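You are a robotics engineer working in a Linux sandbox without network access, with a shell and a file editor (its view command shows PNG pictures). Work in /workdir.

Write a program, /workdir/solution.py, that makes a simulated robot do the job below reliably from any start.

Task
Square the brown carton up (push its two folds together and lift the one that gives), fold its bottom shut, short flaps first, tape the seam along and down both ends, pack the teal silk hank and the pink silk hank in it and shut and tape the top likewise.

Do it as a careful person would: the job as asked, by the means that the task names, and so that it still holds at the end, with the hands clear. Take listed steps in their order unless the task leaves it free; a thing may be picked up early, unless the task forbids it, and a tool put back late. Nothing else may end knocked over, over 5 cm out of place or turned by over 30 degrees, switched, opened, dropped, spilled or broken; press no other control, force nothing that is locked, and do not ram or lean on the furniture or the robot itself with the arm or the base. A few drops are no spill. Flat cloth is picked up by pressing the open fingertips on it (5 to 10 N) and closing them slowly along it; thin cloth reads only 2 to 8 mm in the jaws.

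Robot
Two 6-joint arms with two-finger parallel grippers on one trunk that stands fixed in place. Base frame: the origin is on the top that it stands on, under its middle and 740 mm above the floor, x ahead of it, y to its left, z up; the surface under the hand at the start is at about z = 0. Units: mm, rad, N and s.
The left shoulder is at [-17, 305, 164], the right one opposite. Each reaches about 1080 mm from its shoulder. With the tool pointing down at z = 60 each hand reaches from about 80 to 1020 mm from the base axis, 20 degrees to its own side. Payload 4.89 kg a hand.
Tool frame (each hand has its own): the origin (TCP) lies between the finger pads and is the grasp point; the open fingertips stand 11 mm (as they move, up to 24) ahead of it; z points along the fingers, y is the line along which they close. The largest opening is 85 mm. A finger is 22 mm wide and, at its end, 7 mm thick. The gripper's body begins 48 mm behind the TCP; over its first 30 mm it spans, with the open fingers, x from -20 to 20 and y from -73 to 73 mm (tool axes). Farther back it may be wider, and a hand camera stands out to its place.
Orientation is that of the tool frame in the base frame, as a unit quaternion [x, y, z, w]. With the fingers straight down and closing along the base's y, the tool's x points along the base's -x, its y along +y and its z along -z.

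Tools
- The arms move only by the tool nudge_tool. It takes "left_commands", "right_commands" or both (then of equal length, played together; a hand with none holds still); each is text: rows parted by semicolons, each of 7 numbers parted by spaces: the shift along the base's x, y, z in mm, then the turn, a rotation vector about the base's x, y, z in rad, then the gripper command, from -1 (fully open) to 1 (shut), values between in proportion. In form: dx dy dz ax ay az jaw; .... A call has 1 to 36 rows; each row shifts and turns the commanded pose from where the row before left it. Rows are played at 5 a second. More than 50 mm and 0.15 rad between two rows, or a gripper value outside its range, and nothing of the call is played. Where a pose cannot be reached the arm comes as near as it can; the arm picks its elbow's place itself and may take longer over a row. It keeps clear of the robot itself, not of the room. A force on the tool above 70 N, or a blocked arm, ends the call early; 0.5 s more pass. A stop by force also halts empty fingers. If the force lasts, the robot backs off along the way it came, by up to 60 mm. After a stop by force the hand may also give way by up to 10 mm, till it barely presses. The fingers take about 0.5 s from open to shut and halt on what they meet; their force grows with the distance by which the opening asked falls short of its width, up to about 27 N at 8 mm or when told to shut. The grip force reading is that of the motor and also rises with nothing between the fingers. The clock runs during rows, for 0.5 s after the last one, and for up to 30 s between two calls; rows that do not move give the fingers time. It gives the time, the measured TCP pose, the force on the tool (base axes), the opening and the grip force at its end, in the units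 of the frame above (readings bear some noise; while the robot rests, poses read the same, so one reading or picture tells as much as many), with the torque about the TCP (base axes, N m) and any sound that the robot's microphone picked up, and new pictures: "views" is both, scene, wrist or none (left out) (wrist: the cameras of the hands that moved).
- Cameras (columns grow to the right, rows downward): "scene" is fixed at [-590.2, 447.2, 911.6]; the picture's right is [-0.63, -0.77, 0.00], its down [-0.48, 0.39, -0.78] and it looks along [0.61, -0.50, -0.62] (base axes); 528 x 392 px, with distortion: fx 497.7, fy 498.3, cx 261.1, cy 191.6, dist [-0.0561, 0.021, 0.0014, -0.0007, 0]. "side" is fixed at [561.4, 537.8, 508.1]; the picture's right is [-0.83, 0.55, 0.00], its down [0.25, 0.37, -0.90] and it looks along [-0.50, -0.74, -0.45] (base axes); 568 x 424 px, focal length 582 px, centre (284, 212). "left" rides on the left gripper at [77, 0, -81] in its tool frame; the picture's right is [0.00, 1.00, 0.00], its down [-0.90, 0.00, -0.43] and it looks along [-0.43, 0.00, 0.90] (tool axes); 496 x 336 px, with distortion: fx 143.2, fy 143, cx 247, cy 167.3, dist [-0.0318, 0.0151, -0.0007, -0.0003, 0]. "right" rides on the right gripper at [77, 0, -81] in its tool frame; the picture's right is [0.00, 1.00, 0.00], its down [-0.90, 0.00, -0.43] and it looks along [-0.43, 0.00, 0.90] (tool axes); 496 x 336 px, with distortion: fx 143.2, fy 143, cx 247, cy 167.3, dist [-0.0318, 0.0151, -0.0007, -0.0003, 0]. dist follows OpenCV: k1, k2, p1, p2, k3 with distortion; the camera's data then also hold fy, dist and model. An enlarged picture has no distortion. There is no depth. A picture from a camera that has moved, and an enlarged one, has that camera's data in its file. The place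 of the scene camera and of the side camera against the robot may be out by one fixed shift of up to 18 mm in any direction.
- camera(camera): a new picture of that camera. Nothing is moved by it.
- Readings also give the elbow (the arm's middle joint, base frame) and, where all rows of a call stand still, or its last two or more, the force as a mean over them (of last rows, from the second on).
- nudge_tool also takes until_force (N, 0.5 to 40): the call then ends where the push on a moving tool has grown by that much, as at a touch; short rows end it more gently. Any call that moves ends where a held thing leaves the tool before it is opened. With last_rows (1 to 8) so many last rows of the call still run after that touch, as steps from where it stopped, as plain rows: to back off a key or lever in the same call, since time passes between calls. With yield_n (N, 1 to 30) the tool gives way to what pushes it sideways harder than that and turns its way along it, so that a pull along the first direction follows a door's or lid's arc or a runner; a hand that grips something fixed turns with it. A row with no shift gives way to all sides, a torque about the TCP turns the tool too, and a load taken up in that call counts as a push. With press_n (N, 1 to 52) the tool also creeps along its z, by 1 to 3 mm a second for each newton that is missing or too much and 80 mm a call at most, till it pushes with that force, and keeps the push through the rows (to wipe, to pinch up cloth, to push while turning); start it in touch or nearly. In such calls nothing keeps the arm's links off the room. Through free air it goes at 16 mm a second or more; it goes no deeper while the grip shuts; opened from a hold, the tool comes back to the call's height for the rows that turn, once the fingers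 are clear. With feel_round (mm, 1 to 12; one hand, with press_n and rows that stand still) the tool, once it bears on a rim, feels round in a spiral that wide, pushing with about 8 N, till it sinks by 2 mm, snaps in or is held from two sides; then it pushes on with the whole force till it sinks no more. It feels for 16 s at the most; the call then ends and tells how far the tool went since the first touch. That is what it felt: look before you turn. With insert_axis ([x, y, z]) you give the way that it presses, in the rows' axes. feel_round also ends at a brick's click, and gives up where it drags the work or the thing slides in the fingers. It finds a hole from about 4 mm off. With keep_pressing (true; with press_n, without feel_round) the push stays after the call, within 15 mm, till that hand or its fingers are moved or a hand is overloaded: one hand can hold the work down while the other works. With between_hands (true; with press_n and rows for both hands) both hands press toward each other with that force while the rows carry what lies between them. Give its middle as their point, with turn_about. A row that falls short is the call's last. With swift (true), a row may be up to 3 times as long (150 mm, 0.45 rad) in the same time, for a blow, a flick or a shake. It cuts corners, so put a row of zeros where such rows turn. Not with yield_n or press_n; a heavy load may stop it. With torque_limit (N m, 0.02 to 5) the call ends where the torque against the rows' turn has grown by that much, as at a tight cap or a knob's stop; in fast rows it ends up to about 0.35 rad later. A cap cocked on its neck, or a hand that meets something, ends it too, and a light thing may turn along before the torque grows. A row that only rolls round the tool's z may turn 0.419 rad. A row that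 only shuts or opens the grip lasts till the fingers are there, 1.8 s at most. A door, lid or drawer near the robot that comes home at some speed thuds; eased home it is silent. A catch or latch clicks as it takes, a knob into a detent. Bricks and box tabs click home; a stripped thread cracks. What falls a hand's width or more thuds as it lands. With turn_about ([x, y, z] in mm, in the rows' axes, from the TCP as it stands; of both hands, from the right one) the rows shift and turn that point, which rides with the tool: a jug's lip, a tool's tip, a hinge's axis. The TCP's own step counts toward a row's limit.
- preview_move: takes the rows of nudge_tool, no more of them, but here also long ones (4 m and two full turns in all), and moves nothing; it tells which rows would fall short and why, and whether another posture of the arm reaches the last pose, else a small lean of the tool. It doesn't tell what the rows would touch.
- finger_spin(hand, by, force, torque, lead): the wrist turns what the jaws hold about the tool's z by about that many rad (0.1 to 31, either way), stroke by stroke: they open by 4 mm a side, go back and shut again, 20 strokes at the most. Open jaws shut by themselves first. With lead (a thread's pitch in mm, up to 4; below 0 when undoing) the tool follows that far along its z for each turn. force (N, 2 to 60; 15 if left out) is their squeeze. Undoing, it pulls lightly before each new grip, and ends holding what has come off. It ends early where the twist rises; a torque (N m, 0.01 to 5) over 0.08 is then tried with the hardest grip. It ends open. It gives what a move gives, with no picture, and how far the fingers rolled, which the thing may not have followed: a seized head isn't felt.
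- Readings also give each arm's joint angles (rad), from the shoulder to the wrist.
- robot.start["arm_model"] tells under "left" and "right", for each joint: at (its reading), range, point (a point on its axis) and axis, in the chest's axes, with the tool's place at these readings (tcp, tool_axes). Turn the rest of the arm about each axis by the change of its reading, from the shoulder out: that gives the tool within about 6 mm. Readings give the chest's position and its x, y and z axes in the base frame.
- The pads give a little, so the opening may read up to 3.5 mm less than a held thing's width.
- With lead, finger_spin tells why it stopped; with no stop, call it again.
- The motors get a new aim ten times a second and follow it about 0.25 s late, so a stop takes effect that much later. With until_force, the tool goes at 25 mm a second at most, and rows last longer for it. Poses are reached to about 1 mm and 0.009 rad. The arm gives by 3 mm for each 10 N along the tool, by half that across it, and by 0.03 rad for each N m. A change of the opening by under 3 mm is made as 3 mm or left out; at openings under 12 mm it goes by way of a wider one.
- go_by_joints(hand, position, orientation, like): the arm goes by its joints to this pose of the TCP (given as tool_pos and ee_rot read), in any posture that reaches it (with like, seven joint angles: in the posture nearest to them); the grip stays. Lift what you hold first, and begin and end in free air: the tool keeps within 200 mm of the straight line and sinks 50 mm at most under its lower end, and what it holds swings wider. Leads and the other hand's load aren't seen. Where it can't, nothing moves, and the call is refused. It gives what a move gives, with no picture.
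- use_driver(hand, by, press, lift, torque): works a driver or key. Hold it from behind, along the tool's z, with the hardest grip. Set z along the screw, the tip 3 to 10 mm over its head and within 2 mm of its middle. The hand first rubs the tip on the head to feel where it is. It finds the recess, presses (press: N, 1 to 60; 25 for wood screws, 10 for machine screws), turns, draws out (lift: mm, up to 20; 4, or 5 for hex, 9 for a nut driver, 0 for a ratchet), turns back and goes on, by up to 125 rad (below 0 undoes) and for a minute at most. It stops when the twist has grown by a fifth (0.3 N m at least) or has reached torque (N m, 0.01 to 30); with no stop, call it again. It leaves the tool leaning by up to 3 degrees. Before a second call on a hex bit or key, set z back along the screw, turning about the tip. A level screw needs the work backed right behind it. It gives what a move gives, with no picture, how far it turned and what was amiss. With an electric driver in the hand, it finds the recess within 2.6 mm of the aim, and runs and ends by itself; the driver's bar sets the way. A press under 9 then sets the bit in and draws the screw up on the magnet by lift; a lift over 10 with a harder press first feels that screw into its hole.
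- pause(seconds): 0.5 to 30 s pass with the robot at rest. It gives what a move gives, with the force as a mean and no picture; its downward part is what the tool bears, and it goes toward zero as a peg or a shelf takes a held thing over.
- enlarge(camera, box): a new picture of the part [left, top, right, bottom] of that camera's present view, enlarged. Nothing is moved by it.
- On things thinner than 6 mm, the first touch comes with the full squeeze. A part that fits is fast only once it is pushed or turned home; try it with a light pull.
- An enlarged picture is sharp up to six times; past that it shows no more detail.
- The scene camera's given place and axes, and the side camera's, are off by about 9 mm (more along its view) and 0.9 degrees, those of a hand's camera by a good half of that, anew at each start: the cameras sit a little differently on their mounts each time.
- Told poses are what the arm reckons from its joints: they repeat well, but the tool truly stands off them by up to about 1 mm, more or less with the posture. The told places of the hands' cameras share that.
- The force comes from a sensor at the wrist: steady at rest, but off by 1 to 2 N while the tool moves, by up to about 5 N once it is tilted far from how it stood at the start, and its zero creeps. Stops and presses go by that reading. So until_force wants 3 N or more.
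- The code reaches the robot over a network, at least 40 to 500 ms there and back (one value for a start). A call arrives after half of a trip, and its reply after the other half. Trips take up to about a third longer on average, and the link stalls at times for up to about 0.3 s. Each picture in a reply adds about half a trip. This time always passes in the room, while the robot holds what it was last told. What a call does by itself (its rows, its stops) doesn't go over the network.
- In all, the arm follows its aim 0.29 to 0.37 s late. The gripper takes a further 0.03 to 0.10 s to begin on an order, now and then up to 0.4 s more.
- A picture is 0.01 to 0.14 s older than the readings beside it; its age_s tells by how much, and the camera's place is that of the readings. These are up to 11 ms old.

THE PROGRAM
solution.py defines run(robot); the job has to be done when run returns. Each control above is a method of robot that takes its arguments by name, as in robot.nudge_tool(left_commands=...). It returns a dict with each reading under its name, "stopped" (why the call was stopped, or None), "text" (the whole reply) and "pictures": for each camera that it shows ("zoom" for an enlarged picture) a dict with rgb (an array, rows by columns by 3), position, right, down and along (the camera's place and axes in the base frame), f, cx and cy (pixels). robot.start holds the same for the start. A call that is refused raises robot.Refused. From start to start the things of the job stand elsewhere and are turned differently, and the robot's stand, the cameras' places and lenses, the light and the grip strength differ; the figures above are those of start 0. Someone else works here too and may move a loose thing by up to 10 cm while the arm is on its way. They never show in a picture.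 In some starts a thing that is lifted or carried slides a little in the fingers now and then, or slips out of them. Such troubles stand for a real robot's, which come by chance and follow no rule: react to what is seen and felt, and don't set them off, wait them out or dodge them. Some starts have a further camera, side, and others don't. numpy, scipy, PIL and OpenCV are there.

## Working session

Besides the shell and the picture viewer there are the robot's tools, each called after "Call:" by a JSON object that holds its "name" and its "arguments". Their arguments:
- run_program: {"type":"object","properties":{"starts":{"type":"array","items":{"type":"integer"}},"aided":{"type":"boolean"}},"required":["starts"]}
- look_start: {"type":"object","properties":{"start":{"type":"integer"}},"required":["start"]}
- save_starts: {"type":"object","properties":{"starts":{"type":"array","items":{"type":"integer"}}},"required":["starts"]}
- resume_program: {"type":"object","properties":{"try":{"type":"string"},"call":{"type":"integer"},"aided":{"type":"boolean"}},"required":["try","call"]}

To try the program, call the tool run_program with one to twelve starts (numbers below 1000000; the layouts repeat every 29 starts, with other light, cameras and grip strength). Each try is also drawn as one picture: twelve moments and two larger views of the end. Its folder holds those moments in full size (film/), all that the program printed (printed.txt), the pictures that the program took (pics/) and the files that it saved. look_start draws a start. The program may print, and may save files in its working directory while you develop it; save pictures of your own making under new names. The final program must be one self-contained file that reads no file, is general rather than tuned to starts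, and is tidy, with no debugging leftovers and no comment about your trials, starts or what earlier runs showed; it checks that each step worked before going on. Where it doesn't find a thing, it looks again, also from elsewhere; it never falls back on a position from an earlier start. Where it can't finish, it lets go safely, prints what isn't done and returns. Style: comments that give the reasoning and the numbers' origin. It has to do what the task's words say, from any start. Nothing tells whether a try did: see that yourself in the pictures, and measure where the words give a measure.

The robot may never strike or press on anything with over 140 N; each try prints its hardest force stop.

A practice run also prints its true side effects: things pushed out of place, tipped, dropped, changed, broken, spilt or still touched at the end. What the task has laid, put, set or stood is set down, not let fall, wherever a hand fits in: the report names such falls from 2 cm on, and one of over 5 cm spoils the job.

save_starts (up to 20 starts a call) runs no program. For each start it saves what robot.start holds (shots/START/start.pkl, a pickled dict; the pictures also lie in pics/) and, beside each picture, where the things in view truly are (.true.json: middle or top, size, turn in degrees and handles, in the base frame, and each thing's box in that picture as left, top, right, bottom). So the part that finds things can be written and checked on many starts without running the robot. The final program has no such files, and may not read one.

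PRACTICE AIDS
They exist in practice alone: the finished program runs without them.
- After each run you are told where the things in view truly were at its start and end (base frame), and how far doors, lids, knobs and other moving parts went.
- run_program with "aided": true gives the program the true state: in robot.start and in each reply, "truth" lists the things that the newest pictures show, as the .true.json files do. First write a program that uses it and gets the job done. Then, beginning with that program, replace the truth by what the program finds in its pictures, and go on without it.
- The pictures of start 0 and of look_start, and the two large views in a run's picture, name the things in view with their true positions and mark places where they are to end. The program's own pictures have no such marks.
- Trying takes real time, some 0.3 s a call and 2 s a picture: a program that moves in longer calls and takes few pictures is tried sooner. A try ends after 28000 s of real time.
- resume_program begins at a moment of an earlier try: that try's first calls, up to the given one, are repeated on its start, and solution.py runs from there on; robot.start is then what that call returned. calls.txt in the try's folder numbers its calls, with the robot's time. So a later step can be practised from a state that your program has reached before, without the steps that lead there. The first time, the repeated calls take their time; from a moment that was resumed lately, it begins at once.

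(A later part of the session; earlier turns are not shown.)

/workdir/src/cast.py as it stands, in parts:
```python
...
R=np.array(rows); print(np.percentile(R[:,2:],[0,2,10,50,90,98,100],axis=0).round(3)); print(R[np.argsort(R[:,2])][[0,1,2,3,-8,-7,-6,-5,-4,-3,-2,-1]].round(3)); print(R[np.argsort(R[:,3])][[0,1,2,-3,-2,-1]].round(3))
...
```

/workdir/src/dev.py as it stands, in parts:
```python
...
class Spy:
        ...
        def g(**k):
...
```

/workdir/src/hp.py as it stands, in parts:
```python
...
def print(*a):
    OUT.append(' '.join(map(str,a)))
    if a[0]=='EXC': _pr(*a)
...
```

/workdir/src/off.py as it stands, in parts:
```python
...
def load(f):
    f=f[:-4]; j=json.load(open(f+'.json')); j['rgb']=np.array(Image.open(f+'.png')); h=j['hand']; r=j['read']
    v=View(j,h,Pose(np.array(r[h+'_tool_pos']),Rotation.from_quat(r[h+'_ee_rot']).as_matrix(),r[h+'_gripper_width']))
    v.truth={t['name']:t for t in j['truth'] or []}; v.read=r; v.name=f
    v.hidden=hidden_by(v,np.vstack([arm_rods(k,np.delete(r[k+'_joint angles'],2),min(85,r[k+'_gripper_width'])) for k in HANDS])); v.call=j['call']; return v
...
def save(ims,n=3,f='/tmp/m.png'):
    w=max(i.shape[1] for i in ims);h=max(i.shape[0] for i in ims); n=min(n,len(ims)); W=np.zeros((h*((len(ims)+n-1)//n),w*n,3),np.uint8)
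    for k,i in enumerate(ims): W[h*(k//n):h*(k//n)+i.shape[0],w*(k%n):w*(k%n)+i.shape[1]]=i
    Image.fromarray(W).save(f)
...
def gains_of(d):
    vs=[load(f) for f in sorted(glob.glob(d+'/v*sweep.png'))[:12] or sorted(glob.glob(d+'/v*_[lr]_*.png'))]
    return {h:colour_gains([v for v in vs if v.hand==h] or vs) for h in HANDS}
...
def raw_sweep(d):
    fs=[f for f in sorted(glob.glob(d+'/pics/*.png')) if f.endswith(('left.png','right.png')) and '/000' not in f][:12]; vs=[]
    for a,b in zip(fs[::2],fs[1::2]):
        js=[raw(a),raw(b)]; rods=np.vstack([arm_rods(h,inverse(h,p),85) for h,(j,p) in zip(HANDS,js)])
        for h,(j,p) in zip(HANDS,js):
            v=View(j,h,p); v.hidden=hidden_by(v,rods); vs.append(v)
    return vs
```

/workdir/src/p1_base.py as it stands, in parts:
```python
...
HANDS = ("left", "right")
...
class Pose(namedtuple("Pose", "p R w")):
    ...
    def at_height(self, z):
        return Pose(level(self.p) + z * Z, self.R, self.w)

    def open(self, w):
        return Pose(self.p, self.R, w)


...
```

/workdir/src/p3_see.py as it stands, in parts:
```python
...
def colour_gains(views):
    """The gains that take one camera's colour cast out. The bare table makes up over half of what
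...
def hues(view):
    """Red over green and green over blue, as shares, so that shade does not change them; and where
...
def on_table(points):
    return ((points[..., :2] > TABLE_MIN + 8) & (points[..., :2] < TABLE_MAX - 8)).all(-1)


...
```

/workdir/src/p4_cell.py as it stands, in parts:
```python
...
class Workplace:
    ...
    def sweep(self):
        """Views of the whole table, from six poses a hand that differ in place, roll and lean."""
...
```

```bash
cd /workdir/src; cat p2_cam.py off.py replay.py vw.py offs.py
```

```text
# ----------------------------------------------------------------------------------------------
# The hand cameras
# ----------------------------------------------------------------------------------------------

# Where a camera is meant to sit in its tool's frame, and its right, down and viewing axes.
CAMERA_AT = vec(77, 0, -81)
CAMERA_AXES = np.column_stack([Y, unit(vec(-0.9, 0, -0.43)), unit(vec(-0.43, 0, 0.9))])


class View:
    """A picture without lens distortion, and the place of the camera that took it."""

    def __init__(self, picture, hand, pose):
        self.hand, self.pose = hand, pose
        self.focal = vec(picture["f"], picture.get("fy", picture["f"]))
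        self.centre = vec(picture["cx"], picture["cy"]) - 0.5  # OpenCV counts from a pixel's middle
        self.rgb = np.ascontiguousarray(picture["rgb"])
        self.size = self.rgb.shape[1::-1]
        if picture.get("dist") is not None:
            K = np.array([[self.focal[0], 0, self.centre[0]], [0, self.focal[1], self.centre[1]], [0, 0, 1]])
            maps = cv2.initUndistortRectifyMap(K, np.array(picture["dist"], float), None, K, self.size, cv2.CV_32F)
            self.rgb = cv2.remap(self.rgb, *maps, cv2.INTER_CUBIC, borderMode=cv2.BORDER_REPLICATE)
        self.told_eye = np.array(picture["position"], float)
        self.told_axes = np.column_stack([picture[name] for name in ("right", "down", "along")])
        self.gains = np.ones(3)  # for red, green and blue, to take the colour cast out
        self.correct(np.zeros(6))

    def correct(self, mount):
        """Allows for a camera that is shifted (mm) and turned (degrees) on its mount."""
        self.eye = self.told_eye + self.told_axes @ mount[:3]
        self.axes = self.told_axes @ Rotation.from_rotvec(np.radians(mount[3:])).as_matrix()

    @property
    def pixels(self):
        return np.dstack(np.meshgrid(*map(range, self.size)))

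    def project(self, points):
        local = (np.asarray(points) - self.eye) @ self.axes
        return self.centre + self.focal * local[..., :2] / np.maximum(local[..., 2:], 5.0)

    def rays(self, pixels):
        flat = (np.asarray(pixels, float) - self.centre) / self.focal
        rays = flat @ self.axes[:, :2].T + self.axes[:, 2]
        return rays / np.linalg.norm(rays, axis=-1, keepdims=True)

    def at_height(self, pixels, z):
        rays = self.rays(pixels)
        return self.eye + rays * (z - self.eye[2]) / np.minimum(rays[..., 2:], -1e-3)


def matched_corners(views):
    """Pairs of views, with the pixels at which both show the same details."""
    sift = cv2.SIFT_create(contrastThreshold=0.015)
    found = []
    for view in views:
        grey = cv2.createCLAHE(2.0, (4, 4)).apply(cv2.cvtColor(view.rgb, cv2.COLOR_RGB2GRAY))
        keys, marks = sift.detectAndCompute(grey, None)
        found.append((view, np.array([key.pt for key in keys]) - 0.25, marks))
    pairs = []
    for i, (a, pixels_a, marks_a) in enumerate(found):
        for b, pixels_b, marks_b in found[:i]:
            good = [(best.queryIdx, best.trainIdx) for best, second in cv2.BFMatcher().knnMatch(marks_a, marks_b, k=2)
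                    if best.distance < 0.8 * second.distance]
            if good:
                in_a, in_b = np.transpose(good)
                pairs.append((a, pixels_a[in_a], b, pixels_b[in_b]))
    return pairs


def ray_misses(a, pixels_a, b, pixels_b):
    """By how many pixels two views' rays to the same details miss each other, and how far off they meet."""
    rays_a, rays_b, base = a.rays(pixels_a), b.rays(pixels_b), b.eye - a.eye
    plane_a, plane_b, cross = np.cross(base, rays_a), np.cross(base, rays_b), np.cross(rays_a, rays_b)
    miss = cross @ base / np.sqrt((plane_a ** 2).sum(1) + (plane_b ** 2).sum(1))
    depth = np.minimum((plane_a * cross).sum(1), (plane_b * cross).sum(1)) / ((cross ** 2).sum(1) + 1e-12)
    return miss * a.focal[0], depth


def camera_mounts(views):
    """How each hand camera really sits on its mount (stated: about 5 mm and 0.5 degrees off, more
    along its view). Only with the right mounts do all views' rays to one detail meet."""
    pairs = matched_corners(views)
    spread, mounts = np.tile([4, 4, 8, 0.5, 0.5, 0.5], 2), np.zeros(12)

    def misses(mounts, pairs):
        for view in views:
            view.correct(mounts.reshape(2, 6)[HANDS.index(view.hand)])
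        return [ray_misses(*pair) for pair in pairs]

    for gate, noise in ((8, 1.0), (2, 0.4), (1, 0.2)):  # pixels; wrong matches are weeded out by stages
        kept = []
        for (a, in_a, b, in_b), (miss, depth) in zip(pairs, misses(mounts, pairs)):
            good = (abs(miss) < gate) & (depth > 170)  # anything nearer is the hand itself
            if good.sum() >= 4:
                kept.append((a, in_a[good], b, in_b[good]))
        if len(kept) < len(views):
            raise Trouble("the hand cameras show too little to be measured in")
        mounts = least_squares(lambda m: np.concatenate([miss for miss, _ in misses(m, kept)] + [0.1 * m / spread]),
                               mounts, loss="cauchy", f_scale=noise, x_scale=spread).x
    misses(mounts, [])
    return dict(zip(HANDS, mounts.reshape(2, 6)))
import glob,json,sys,time,os
from PIL import Image
for f in ('p1_base','p2_cam','p3_see','p4_cell','p5_job'):
    if os.path.exists(f'/workdir/src/{f}.py'): exec(open(f'/workdir/src/{f}.py').read())
np.set_printoptions(suppress=True, precision=2, linewidth=200)
def load(f):
    f=f[:-4]; j=json.load(open(f+'.json')); j['rgb']=np.array(Image.open(f+'.png')); h=j['hand']; r=j['read']
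    v=View(j,h,Pose(np.array(r[h+'_tool_pos']),Rotation.from_quat(r[h+'_ee_rot']).as_matrix(),r[h+'_gripper_width']))
    v.truth={t['name']:t for t in j['truth'] or []}; v.read=r; v.name=f
    v.hidden=hidden_by(v,np.vstack([arm_rods(k,np.delete(r[k+'_joint angles'],2),min(85,r[k+'_gripper_width'])) for k in HANDS])); v.call=j['call']; return v
def ortho(v,o,a,b,ra,rb,s=3,grid=20):
    u=np.arange(ra[0],ra[1],1/s); w=np.arange(rb[1],rb[0],-1/s)
    m=v.project(np.array(o)+u[None,:,None]*np.array(a)+w[:,None,None]*np.array(b)).astype(np.float32)
    im=cv2.remap(v.rgb,m[...,0],m[...,1],cv2.INTER_LINEAR); ov=im.copy()
    if grid:
        for t in range(int(np.ceil(ra[0]/grid))*grid,ra[1],grid):
            x=int((t-ra[0])*s); cv2.line(ov,(x,0),(x,im.shape[0]),(255,255,255),1); [cv2.putText(i,str(t),(x+2,12),0,0.4,(255,255,0)) for i in(im,ov)]
        for t in range(int(np.ceil(rb[0]/grid))*grid,rb[1],grid):
            y=int((rb[1]-t)*s); cv2.line(ov,(0,y),(im.shape[1],y),(255,255,255),1); [cv2.putText(i,str(t),(2,y-2),0,0.4,(255,255,0)) for i in(im,ov)]
    return cv2.addWeighted(im,0.7,ov,0.3,0)
def save(ims,n=3,f='/tmp/m.png'):
    w=max(i.shape[1] for i in ims);h=max(i.shape[0] for i in ims); n=min(n,len(ims)); W=np.zeros((h*((len(ims)+n-1)//n),w*n,3),np.uint8)
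    for k,i in enumerate(ims): W[h*(k//n):h*(k//n)+i.shape[0],w*(k%n):w*(k%n)+i.shape[1]]=i
    Image.fromarray(W).save(f)
sys.path.insert(0,'/workdir/dev'); from lay import layout
import pickle as _pickle
def flaps(T=None):
    return ' '.join('%s=%d'%(''.join(w[0] for w in n[13:].split()).replace('f','F',n.startswith('brown carton front')),round(t['now'])) for n,t in sorted(T.items()) if 'now' in t and abs(t['now'])>1.5 and abs(t['now']-90)>1.5 and n[13:] not in('back wall','right wall'))
exec(open('/workdir/src/dev2.py').read().split('#HOOKS')[0])
import functools
@functools.lru_cache(None)
def gains_of(d):
    vs=[load(f) for f in sorted(glob.glob(d+'/v*sweep.png'))[:12] or sorted(glob.glob(d+'/v*_[lr]_*.png'))]
    return {h:colour_gains([v for v in vs if v.hand==h] or vs) for h in HANDS}
def finds(run):
    for d in sorted(glob.glob('/workdir/runs/'+run)):
        for name,calls,models,anywhere,st in _pickle.load(open(d+'/finds.pkl','rb')):
            def get(name=name,calls=calls,models=models,st=st,d=d,anywhere=anywhere):
                j=Job.__new__(Job); restore(j,st); vs=[load(glob.glob(d+'/v%03d_*.png'%c)[0]) for c in calls]; T={}
                for v in vs: v.correct(j.mounts[v.hand]); v.gains=gains_of(d)[v.hand]; T.update(v.truth)
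                return j,vs,[MODELS[m] if anywhere else MODELS[m]._replace(own=np.r_[o,0,0][:3] if 'hank' in m else o) for m,o in models],T
            yield d.split('/')[-1],name,calls,[m for m,_ in models],anywhere,get
def overlay(v,parts,sight=None,reach=5):
    im=v.rgb.copy()
    if sight is not None: im[~sight.known]=im[~sight.known]*.6+(0,0,50)
    for c,o in outlines(v,parts): cv2.polylines(im,[np.clip(c[o]*8,-1e5,1e5).astype(np.int32)],True,(255,255,255),1,cv2.LINE_AA,3)
    return im
def raw(f):
    j=json.load(open(f[:-4]+'.json')); j['rgb']=np.array(Image.open(f).convert('RGB'))
    R=Rotation.from_matrix(np.column_stack([j[k] for k in('right','down','along')])@CAMERA_AXES.T).as_matrix()
    return j,Pose(np.array(j['position'])-R@CAMERA_AT,R,85)
def raw_sweep(d):
    fs=[f for f in sorted(glob.glob(d+'/pics/*.png')) if f.endswith(('left.png','right.png')) and '/000' not in f][:12]; vs=[]
    for a,b in zip(fs[::2],fs[1::2]):
        js=[raw(a),raw(b)]; rods=np.vstack([arm_rods(h,inverse(h,p),85) for h,(j,p) in zip(HANDS,js)])
        for h,(j,p) in zip(HANDS,js):
            v=View(j,h,p); v.hidden=hidden_by(v,rods); vs.append(v)
    return vs
exec(open('/workdir/src/off.py').read())
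from collections import defaultdict
S=defaultdict(list); N=defaultdict(list); rng=np.random.default_rng(0)
for d,name,calls,ms,anywhere,get in finds(sys.argv[1]):
    if len(calls)>2 and calls[0]>10 or len(sys.argv)>2 and sys.argv[2] not in name: continue
    j,vs,models,T=get(); FITS.clear(); t=time.time(); r=j.find(name,vs,models,anywhere); text,f,err=verdict(name,T)
    key=(text.split()[0],anywhere); S[key].append((f.share,f.doubt,abs(err[:2]).max(),abs(err[2]),time.time()-t))
    if r is None or abs(err).max()>6: print(d,calls[-2:],anywhere,'NONE' if r is None else '',text)
    if not anywhere:
        p=j.at(name)
        for k in range(4):
            q=Place(p.c+rng.uniform(30,90)*heading(rng.uniform(0,360))[0],p.yaw+rng.uniform(-5,5)); j.expect(name,q); FITS.clear(); r=j.find(name,vs,models,False)
            N[key].append(bool(r and r.place.near(q,15,6)))
for k,v in sorted(S.items()): v=np.array(v); print(k,len(v),'share',v[:,0].min().round(2),np.median(v[:,0]).round(2),'max doubt,err,yaw,time',v[:,1:].max(0),'missed moves',sum(N[k]),len(N[k]))
exec(open('/workdir/src/off.py').read())
for d,name,calls,ms,anywhere,get in finds(sys.argv[1]):
    if calls[-1]==int(sys.argv[2]):
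        j,vs,models,T=get(); FITS.clear(); r=j.find(name,vs,models,anywhere); print(verdict(name,T)[0]); print([(f.numbers.round().tolist(),round(f.share,2),round(f.merit[1])) for f,m in FITS])
        f,m=max(FITS,key=lambda e:e[0].merit); vs=vs[:4]; S=[Sight(v,models[0].colour) for v in vs]
        k=float(sys.argv[3]) if len(sys.argv)>3 else .7
        save([cv2.resize(i,None,fx=k,fy=k,interpolation=cv2.INTER_AREA) for i in [overlay(v,placed(m)(f.numbers),s) for v,s in zip(vs,S)]+[np.dstack([(s.score*127+128).astype(np.uint8)]*3) for s in S]],len(vs))
import os
OFF=vec(*eval(os.environ.get('OFF','0,0,0'))); _l0=Job.look; SEEN=set()
def _l(s,name,*m):
    if name=='carton' and s.at(name).near(BENCH,.1,.1):
        k=mname(s.things[name].model)
        if norm(OFF[:2])<12 or k not in SEEN: s.expect(name,Place(BENCH.c+level(OFF),OFF[2])); SEEN.add(k)
    return _l0(s,name,*m)
Job.look=_l
```

```bash
cd /workdir/src; python3 vw.py '081_start1004' 23 1; cp /tmp/m.png /tmp/m1.png; python3 vw.py '081_start1008' 19 0.7
```

```text
LEAFLET [141, -254, -135] err[-334.0, -50.8, -51.6] s0.62/0.52 d1.6 
[([141.0, -254.0, -135.0], np.float64(0.62), 5696)]
teal hank [166, 99, -62, 32, 2, 1] err[0.7, -0.6, -1.1] s0.83/0.78 d1.2 
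[([166.0, 99.0, -62.0, 32.0, 2.0, 1.0], np.float64(0.83), 1504)]
pink hank [240, 141, -62, 32, 2, 2] err[0.1, 0.1, -0.6] s0.85/0.83 d1.2 
[([240.0, 141.0, -62.0, 32.0, 2.0, 2.0], np.float64(0.85), 1550)]
LEAFLET [503, -188, -91] err[1.5, 4.0, -0.3] s0.91/0.88 d0.3 
[([503.0, -188.0, -91.0], np.float64(0.91), 56590)]
GUN [262, -605, -14] err[-0.2, 1.3, 0.9] s0.96/0.92 d0.7 
[([262.0, -605.0, -14.0], np.float64(0.96), 3145)]
FLAT [189, -303, -264] err[17.7, -151.3, 0.2] s0.99/0.98 d0.3 
[([189.0, -303.0, -264.0], np.float64(0.99), 33778)]
```

View /tmp/m1.png

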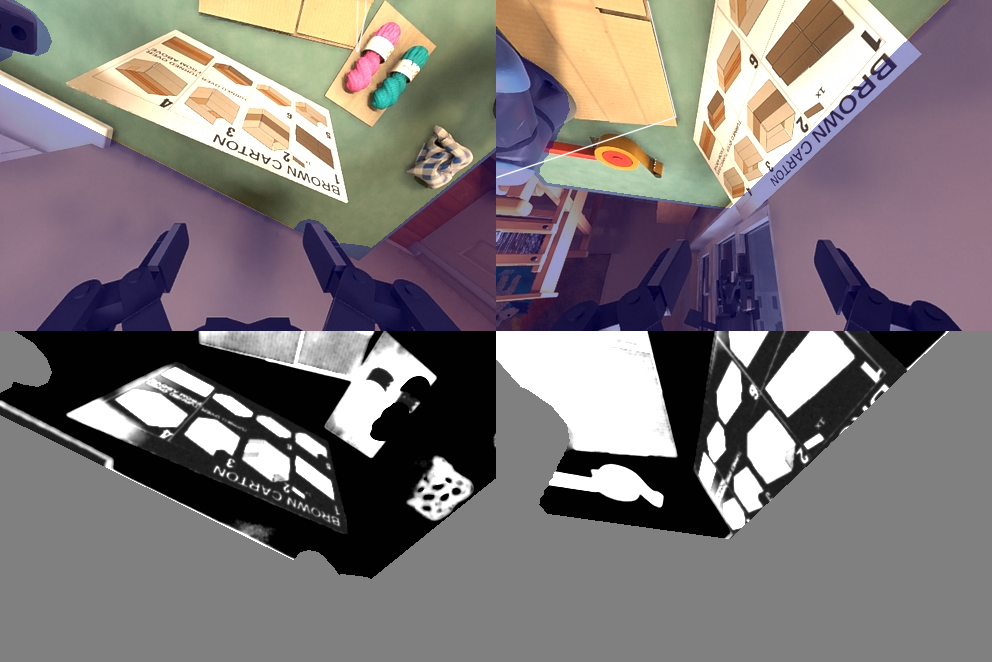

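```bash
cd /workdir/src; cat cast.py sv.py; cat > tb.py <<'EOF'
exec(open('/workdir/src/off.py').read())
seen=set(); R=[]
for d in sorted(glob.glob('/workdir/runs/0[5-9]*'),reverse=True):
    s=d.split('start')[-1]
    if s in seen: continue
    try:
        vs=[load(f) for f in sorted(glob.glob(d+'/v*sweep.png'))[:12]] or raw_sweep(d)
    except Exception as e: continue
    if len(vs)<12: continue
    seen.add(s)
    for h in HANDS:
        w=[v for v in vs if v.hand==h]; g=colour_gains(w); px=[]
        for v in w:
            v.gains=g; hu=hues(v); m=on_table(v.at_height(v.pixels,0))&~v.hidden&(abs(hu.red+.09)<.02)&(abs(hu.yellow-.09)<.03)
            m=cv2.erode(m.astype(np.uint8),np.ones((5,5)))>0
            px.append(v.rgb[m])
        px=np.vstack(px); R.append((np.percentile(px[:,0],99.9),s,h,g.round(2),np.median(px,0),np.percentile(px,99.9,axis=0)))
R.sort(key=lambda r:-r[0])
print(len(seen))
for r in R[:14]: print(*r[1:])
print(min(r[3][0] for r in R),max(r[3][0] for r in R))
EOF
python3 tb.py
```

```text
exec(open('/workdir/src/off.py').read())
rows=[]
for d in sorted(glob.glob('/workdir/shots/*'),key=lambda d:int(d[15:])):
    js=[raw(d+'/pics/000_%s.png'%h) for h in HANDS]
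    for h,(j,p) in zip(HANDS,js):
        v=View(j,h,p); q=inverse(h,p)
        if q is None: continue
        v.hidden=hidden_by(v,arm_rods(h,q,85))
        m=on_table(v.at_height(v.pixels,0))&~v.hidden&(v.rgb.max(2)<220); H=hues(v)
        r,y=H.red[m],H.yellow[m]; lo=np.percentile(r,20); k=r<lo+0.05
        rows.append((int(d[15:]),h=='right',np.median(r[k]),np.median(y[k]),k.mean(),np.median(v.rgb[m][k][:,1])))
R=np.array(rows); print(np.percentile(R[:,2:],[0,2,10,50,90,98,100],axis=0).round(3)); print(R[np.argsort(R[:,2])][[0,1,2,3,-8,-7,-6,-5,-4,-3,-2,-1]].round(3)); print(R[np.argsort(R[:,3])][[0,1,2,-3,-2,-1]].round(3))
for d in sorted(glob.glob('/workdir/runs/074*')):
    vs=[load(f) for f in sorted(glob.glob(d+'/v*sweep.png'))[:12]]; out=[]
    for h in HANDS:
        o=[]
        for v in vs:
            if v.hand!=h: continue
            m=on_table(v.at_height(v.pixels,0))&~v.hidden&(v.rgb.max(2)<220); H=hues(v)
            r,y=H.red[m],H.yellow[m]; lo=np.percentile(r,20); k=r<lo+0.05; o.append((np.median(r[k]),np.median(y[k]),k.mean()))
        o=np.array(o); out.append('%s r%s y%s k%.2f'%(h[0],o[:,0].round(2),o[:,1].mean().round(2),o[:,2].mean()))
    print(d[-3:],*out)
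exec(open('/workdir/src/off.py').read())
for d in sorted(glob.glob('/workdir/runs/'+sys.argv[1])):
    vs=raw_sweep(d); j=Job.__new__(Job); j.things={}; j.board=[]; j.sweep=lambda:vs; out=[]
    def find(name,views,models,anywhere=True):
        FITS.clear(); r=Job.find(j,name,views,models,anywhere); f=FITS[0][0]
        out.append('%s%s %.2f/%.2f d%.1f%s'%(name[0],f.numbers[:3].round().astype(int).tolist(),f.share,f.snug,f.doubt,'' if r else ' NONE')); return r or j.things[name]
    j.find=find; j.survey(); print(d[-8:],*out)
if len(sys.argv)>2:
    ims=[]
    for v in vs[3::2][:3]:
        s=Sight(v,gun_colour); ims+=[overlay(v,parts_of(j.things['gun']),s)]
    for v in vs[3::2][:3]:
        s=Sight(v,gun_colour); ims+=[np.dstack([(s.score*127+128).astype(np.uint8)]*3)]
    save(ims)
40
2 right [0.93 1.   1.07] [118. 133. 101.] [236. 255. 207.]
213 right [0.94 1.   1.03] [118. 136. 108.] [230. 254. 208.]
215 right [0.96 1.   1.02] [144. 168. 137.] [226. 255. 213.]
1005 right [0.99 1.   0.97] [122. 147. 125.] [220. 255. 227.]
215 left [0.95 1.   1.03] [76. 88. 70.] [220. 244. 208.]
209 right [0.98 1.   1.01] [123. 146. 118.] [219. 255. 210.]
1005 left [0.98 1.   0.99] [82. 98. 80.] [217. 249. 220.]
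102 left [0.93 1.   1.05] [ 91. 103.  80.] [217. 240. 199.]
236 right [1.01 1.   0.94] [ 83. 103.  91.] [216. 255. 229.]
102 right [0.96 1.   1.02] [113. 133. 108.] [214. 244. 210.]
1004 left [0.9  1.   1.05] [152. 166. 129.] [211. 228. 180.]
209 left [0.95 1.   1.02] [ 89. 103.  82.] [210. 242. 197.]
4 left [1.02 1.   0.93] [ 96. 120. 105.] [210. 251. 218.]
4 right [1.01 1.   0.95] [102. 126. 110.] [209. 248. 212.]
0.83 1.13
```

```bash
cd /workdir/src; cat > tb2.py <<'EOF'
exec(open('/workdir/src/off.py').read())
seen=set(); R=[]
for d in sorted(glob.glob('/workdir/runs/0[5-9]*'),reverse=True):
    s=d.split('start')[-1]
    fs=sorted(glob.glob(d+'/v*_[lr]_*.png'))
    if s in seen or len(fs)<20 or 'sweep' not in fs[0]: continue
    seen.add(s); G=gains_of(d); best=(0,)
    for f in fs:
        if not f.endswith(('sweep.png','leaflet.png','carton.png')): continue
        v=load(f); v.gains=G[v.hand]; hu=hues(v); m=on_table(v.at_height(v.pixels,0))&~v.hidden&(hu.glare>.5)&(hu.red<-.03)
        best=max(best,(m.sum(),f))
    R.append(best)
R.sort(reverse=True); ims=[]
for n,f in R[:12]:
    v=load(f); v.gains=gains_of(os.path.dirname(f))[v.hand]; hu=hues(v); m=on_table(v.at_height(v.pixels,0))&~v.hidden&(hu.glare>.5)&(hu.red<-.03)
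    print(n,f[14:],v.gains.round(2),np.median(v.rgb[m],0),np.percentile(v.rgb,99.5,axis=(0,1)))
    im=v.rgb.copy(); c,_=cv2.findContours(m.astype(np.uint8),cv2.RETR_LIST,cv2.CHAIN_APPROX_NONE); cv2.drawContours(im,c,-1,(255,0,0)); ims.append(cv2.resize(im,None,fx=.7,fy=.7,interpolation=cv2.INTER_AREA))
save(ims,4)
EOF
time python3 tb2.py
```

```text
21660 081_start1004/v141_l_leaflet.png [0.9  1.   1.05] [255. 254. 196.] [255. 255. 255.]
7450 061_start2/v330_r_sweep.png [0.92 1.   1.07] [243. 255. 212.] [255.   255.   246.73]
6422 079_start213/v019_r_sweep.png [0.94 1.   1.03] [243. 255. 218.] [255. 255. 247.]
1730 079_start236/v189_l_carton.png [1.01 1.   0.93] [216. 253. 229.] [226. 254. 230.]
1609 079_start215/v373_l_leaflet.png [0.95 1.   1.03] [223. 251. 211.] [255. 255. 247.]
1116 074_start111/v069_l_carton.png [0.93 1.   1.05] [255. 255. 237.] [255. 254. 235.]
921 081_start1008/v006_l_sweep.png [0.95 1.   1.03] [224. 241. 200.] [255. 253. 249.]
694 061_start11/v007_r_sweep.png [0.94 1.   1.09] [255. 255. 220.] [255. 255. 239.]
610 079_start110/v121_l_carton.png [0.83 1.   1.11] [255. 235. 197.] [255. 235. 205.]
606 074_start105/v271_r_carton.png [0.91 1.   1.09] [255. 253. 218.] [255. 241. 203.]
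44 079_start232/v067_l_carton.png [0.91 1.   1.  ] [255. 252. 232.] [219. 193. 175.]
39 074_start109/v197_r_carton.png [0.97 1.   1.02] [250. 255. 242.] [229. 210. 187.]
real	3m51.741s
user	3m34.284s
sys	0m6.367s
```

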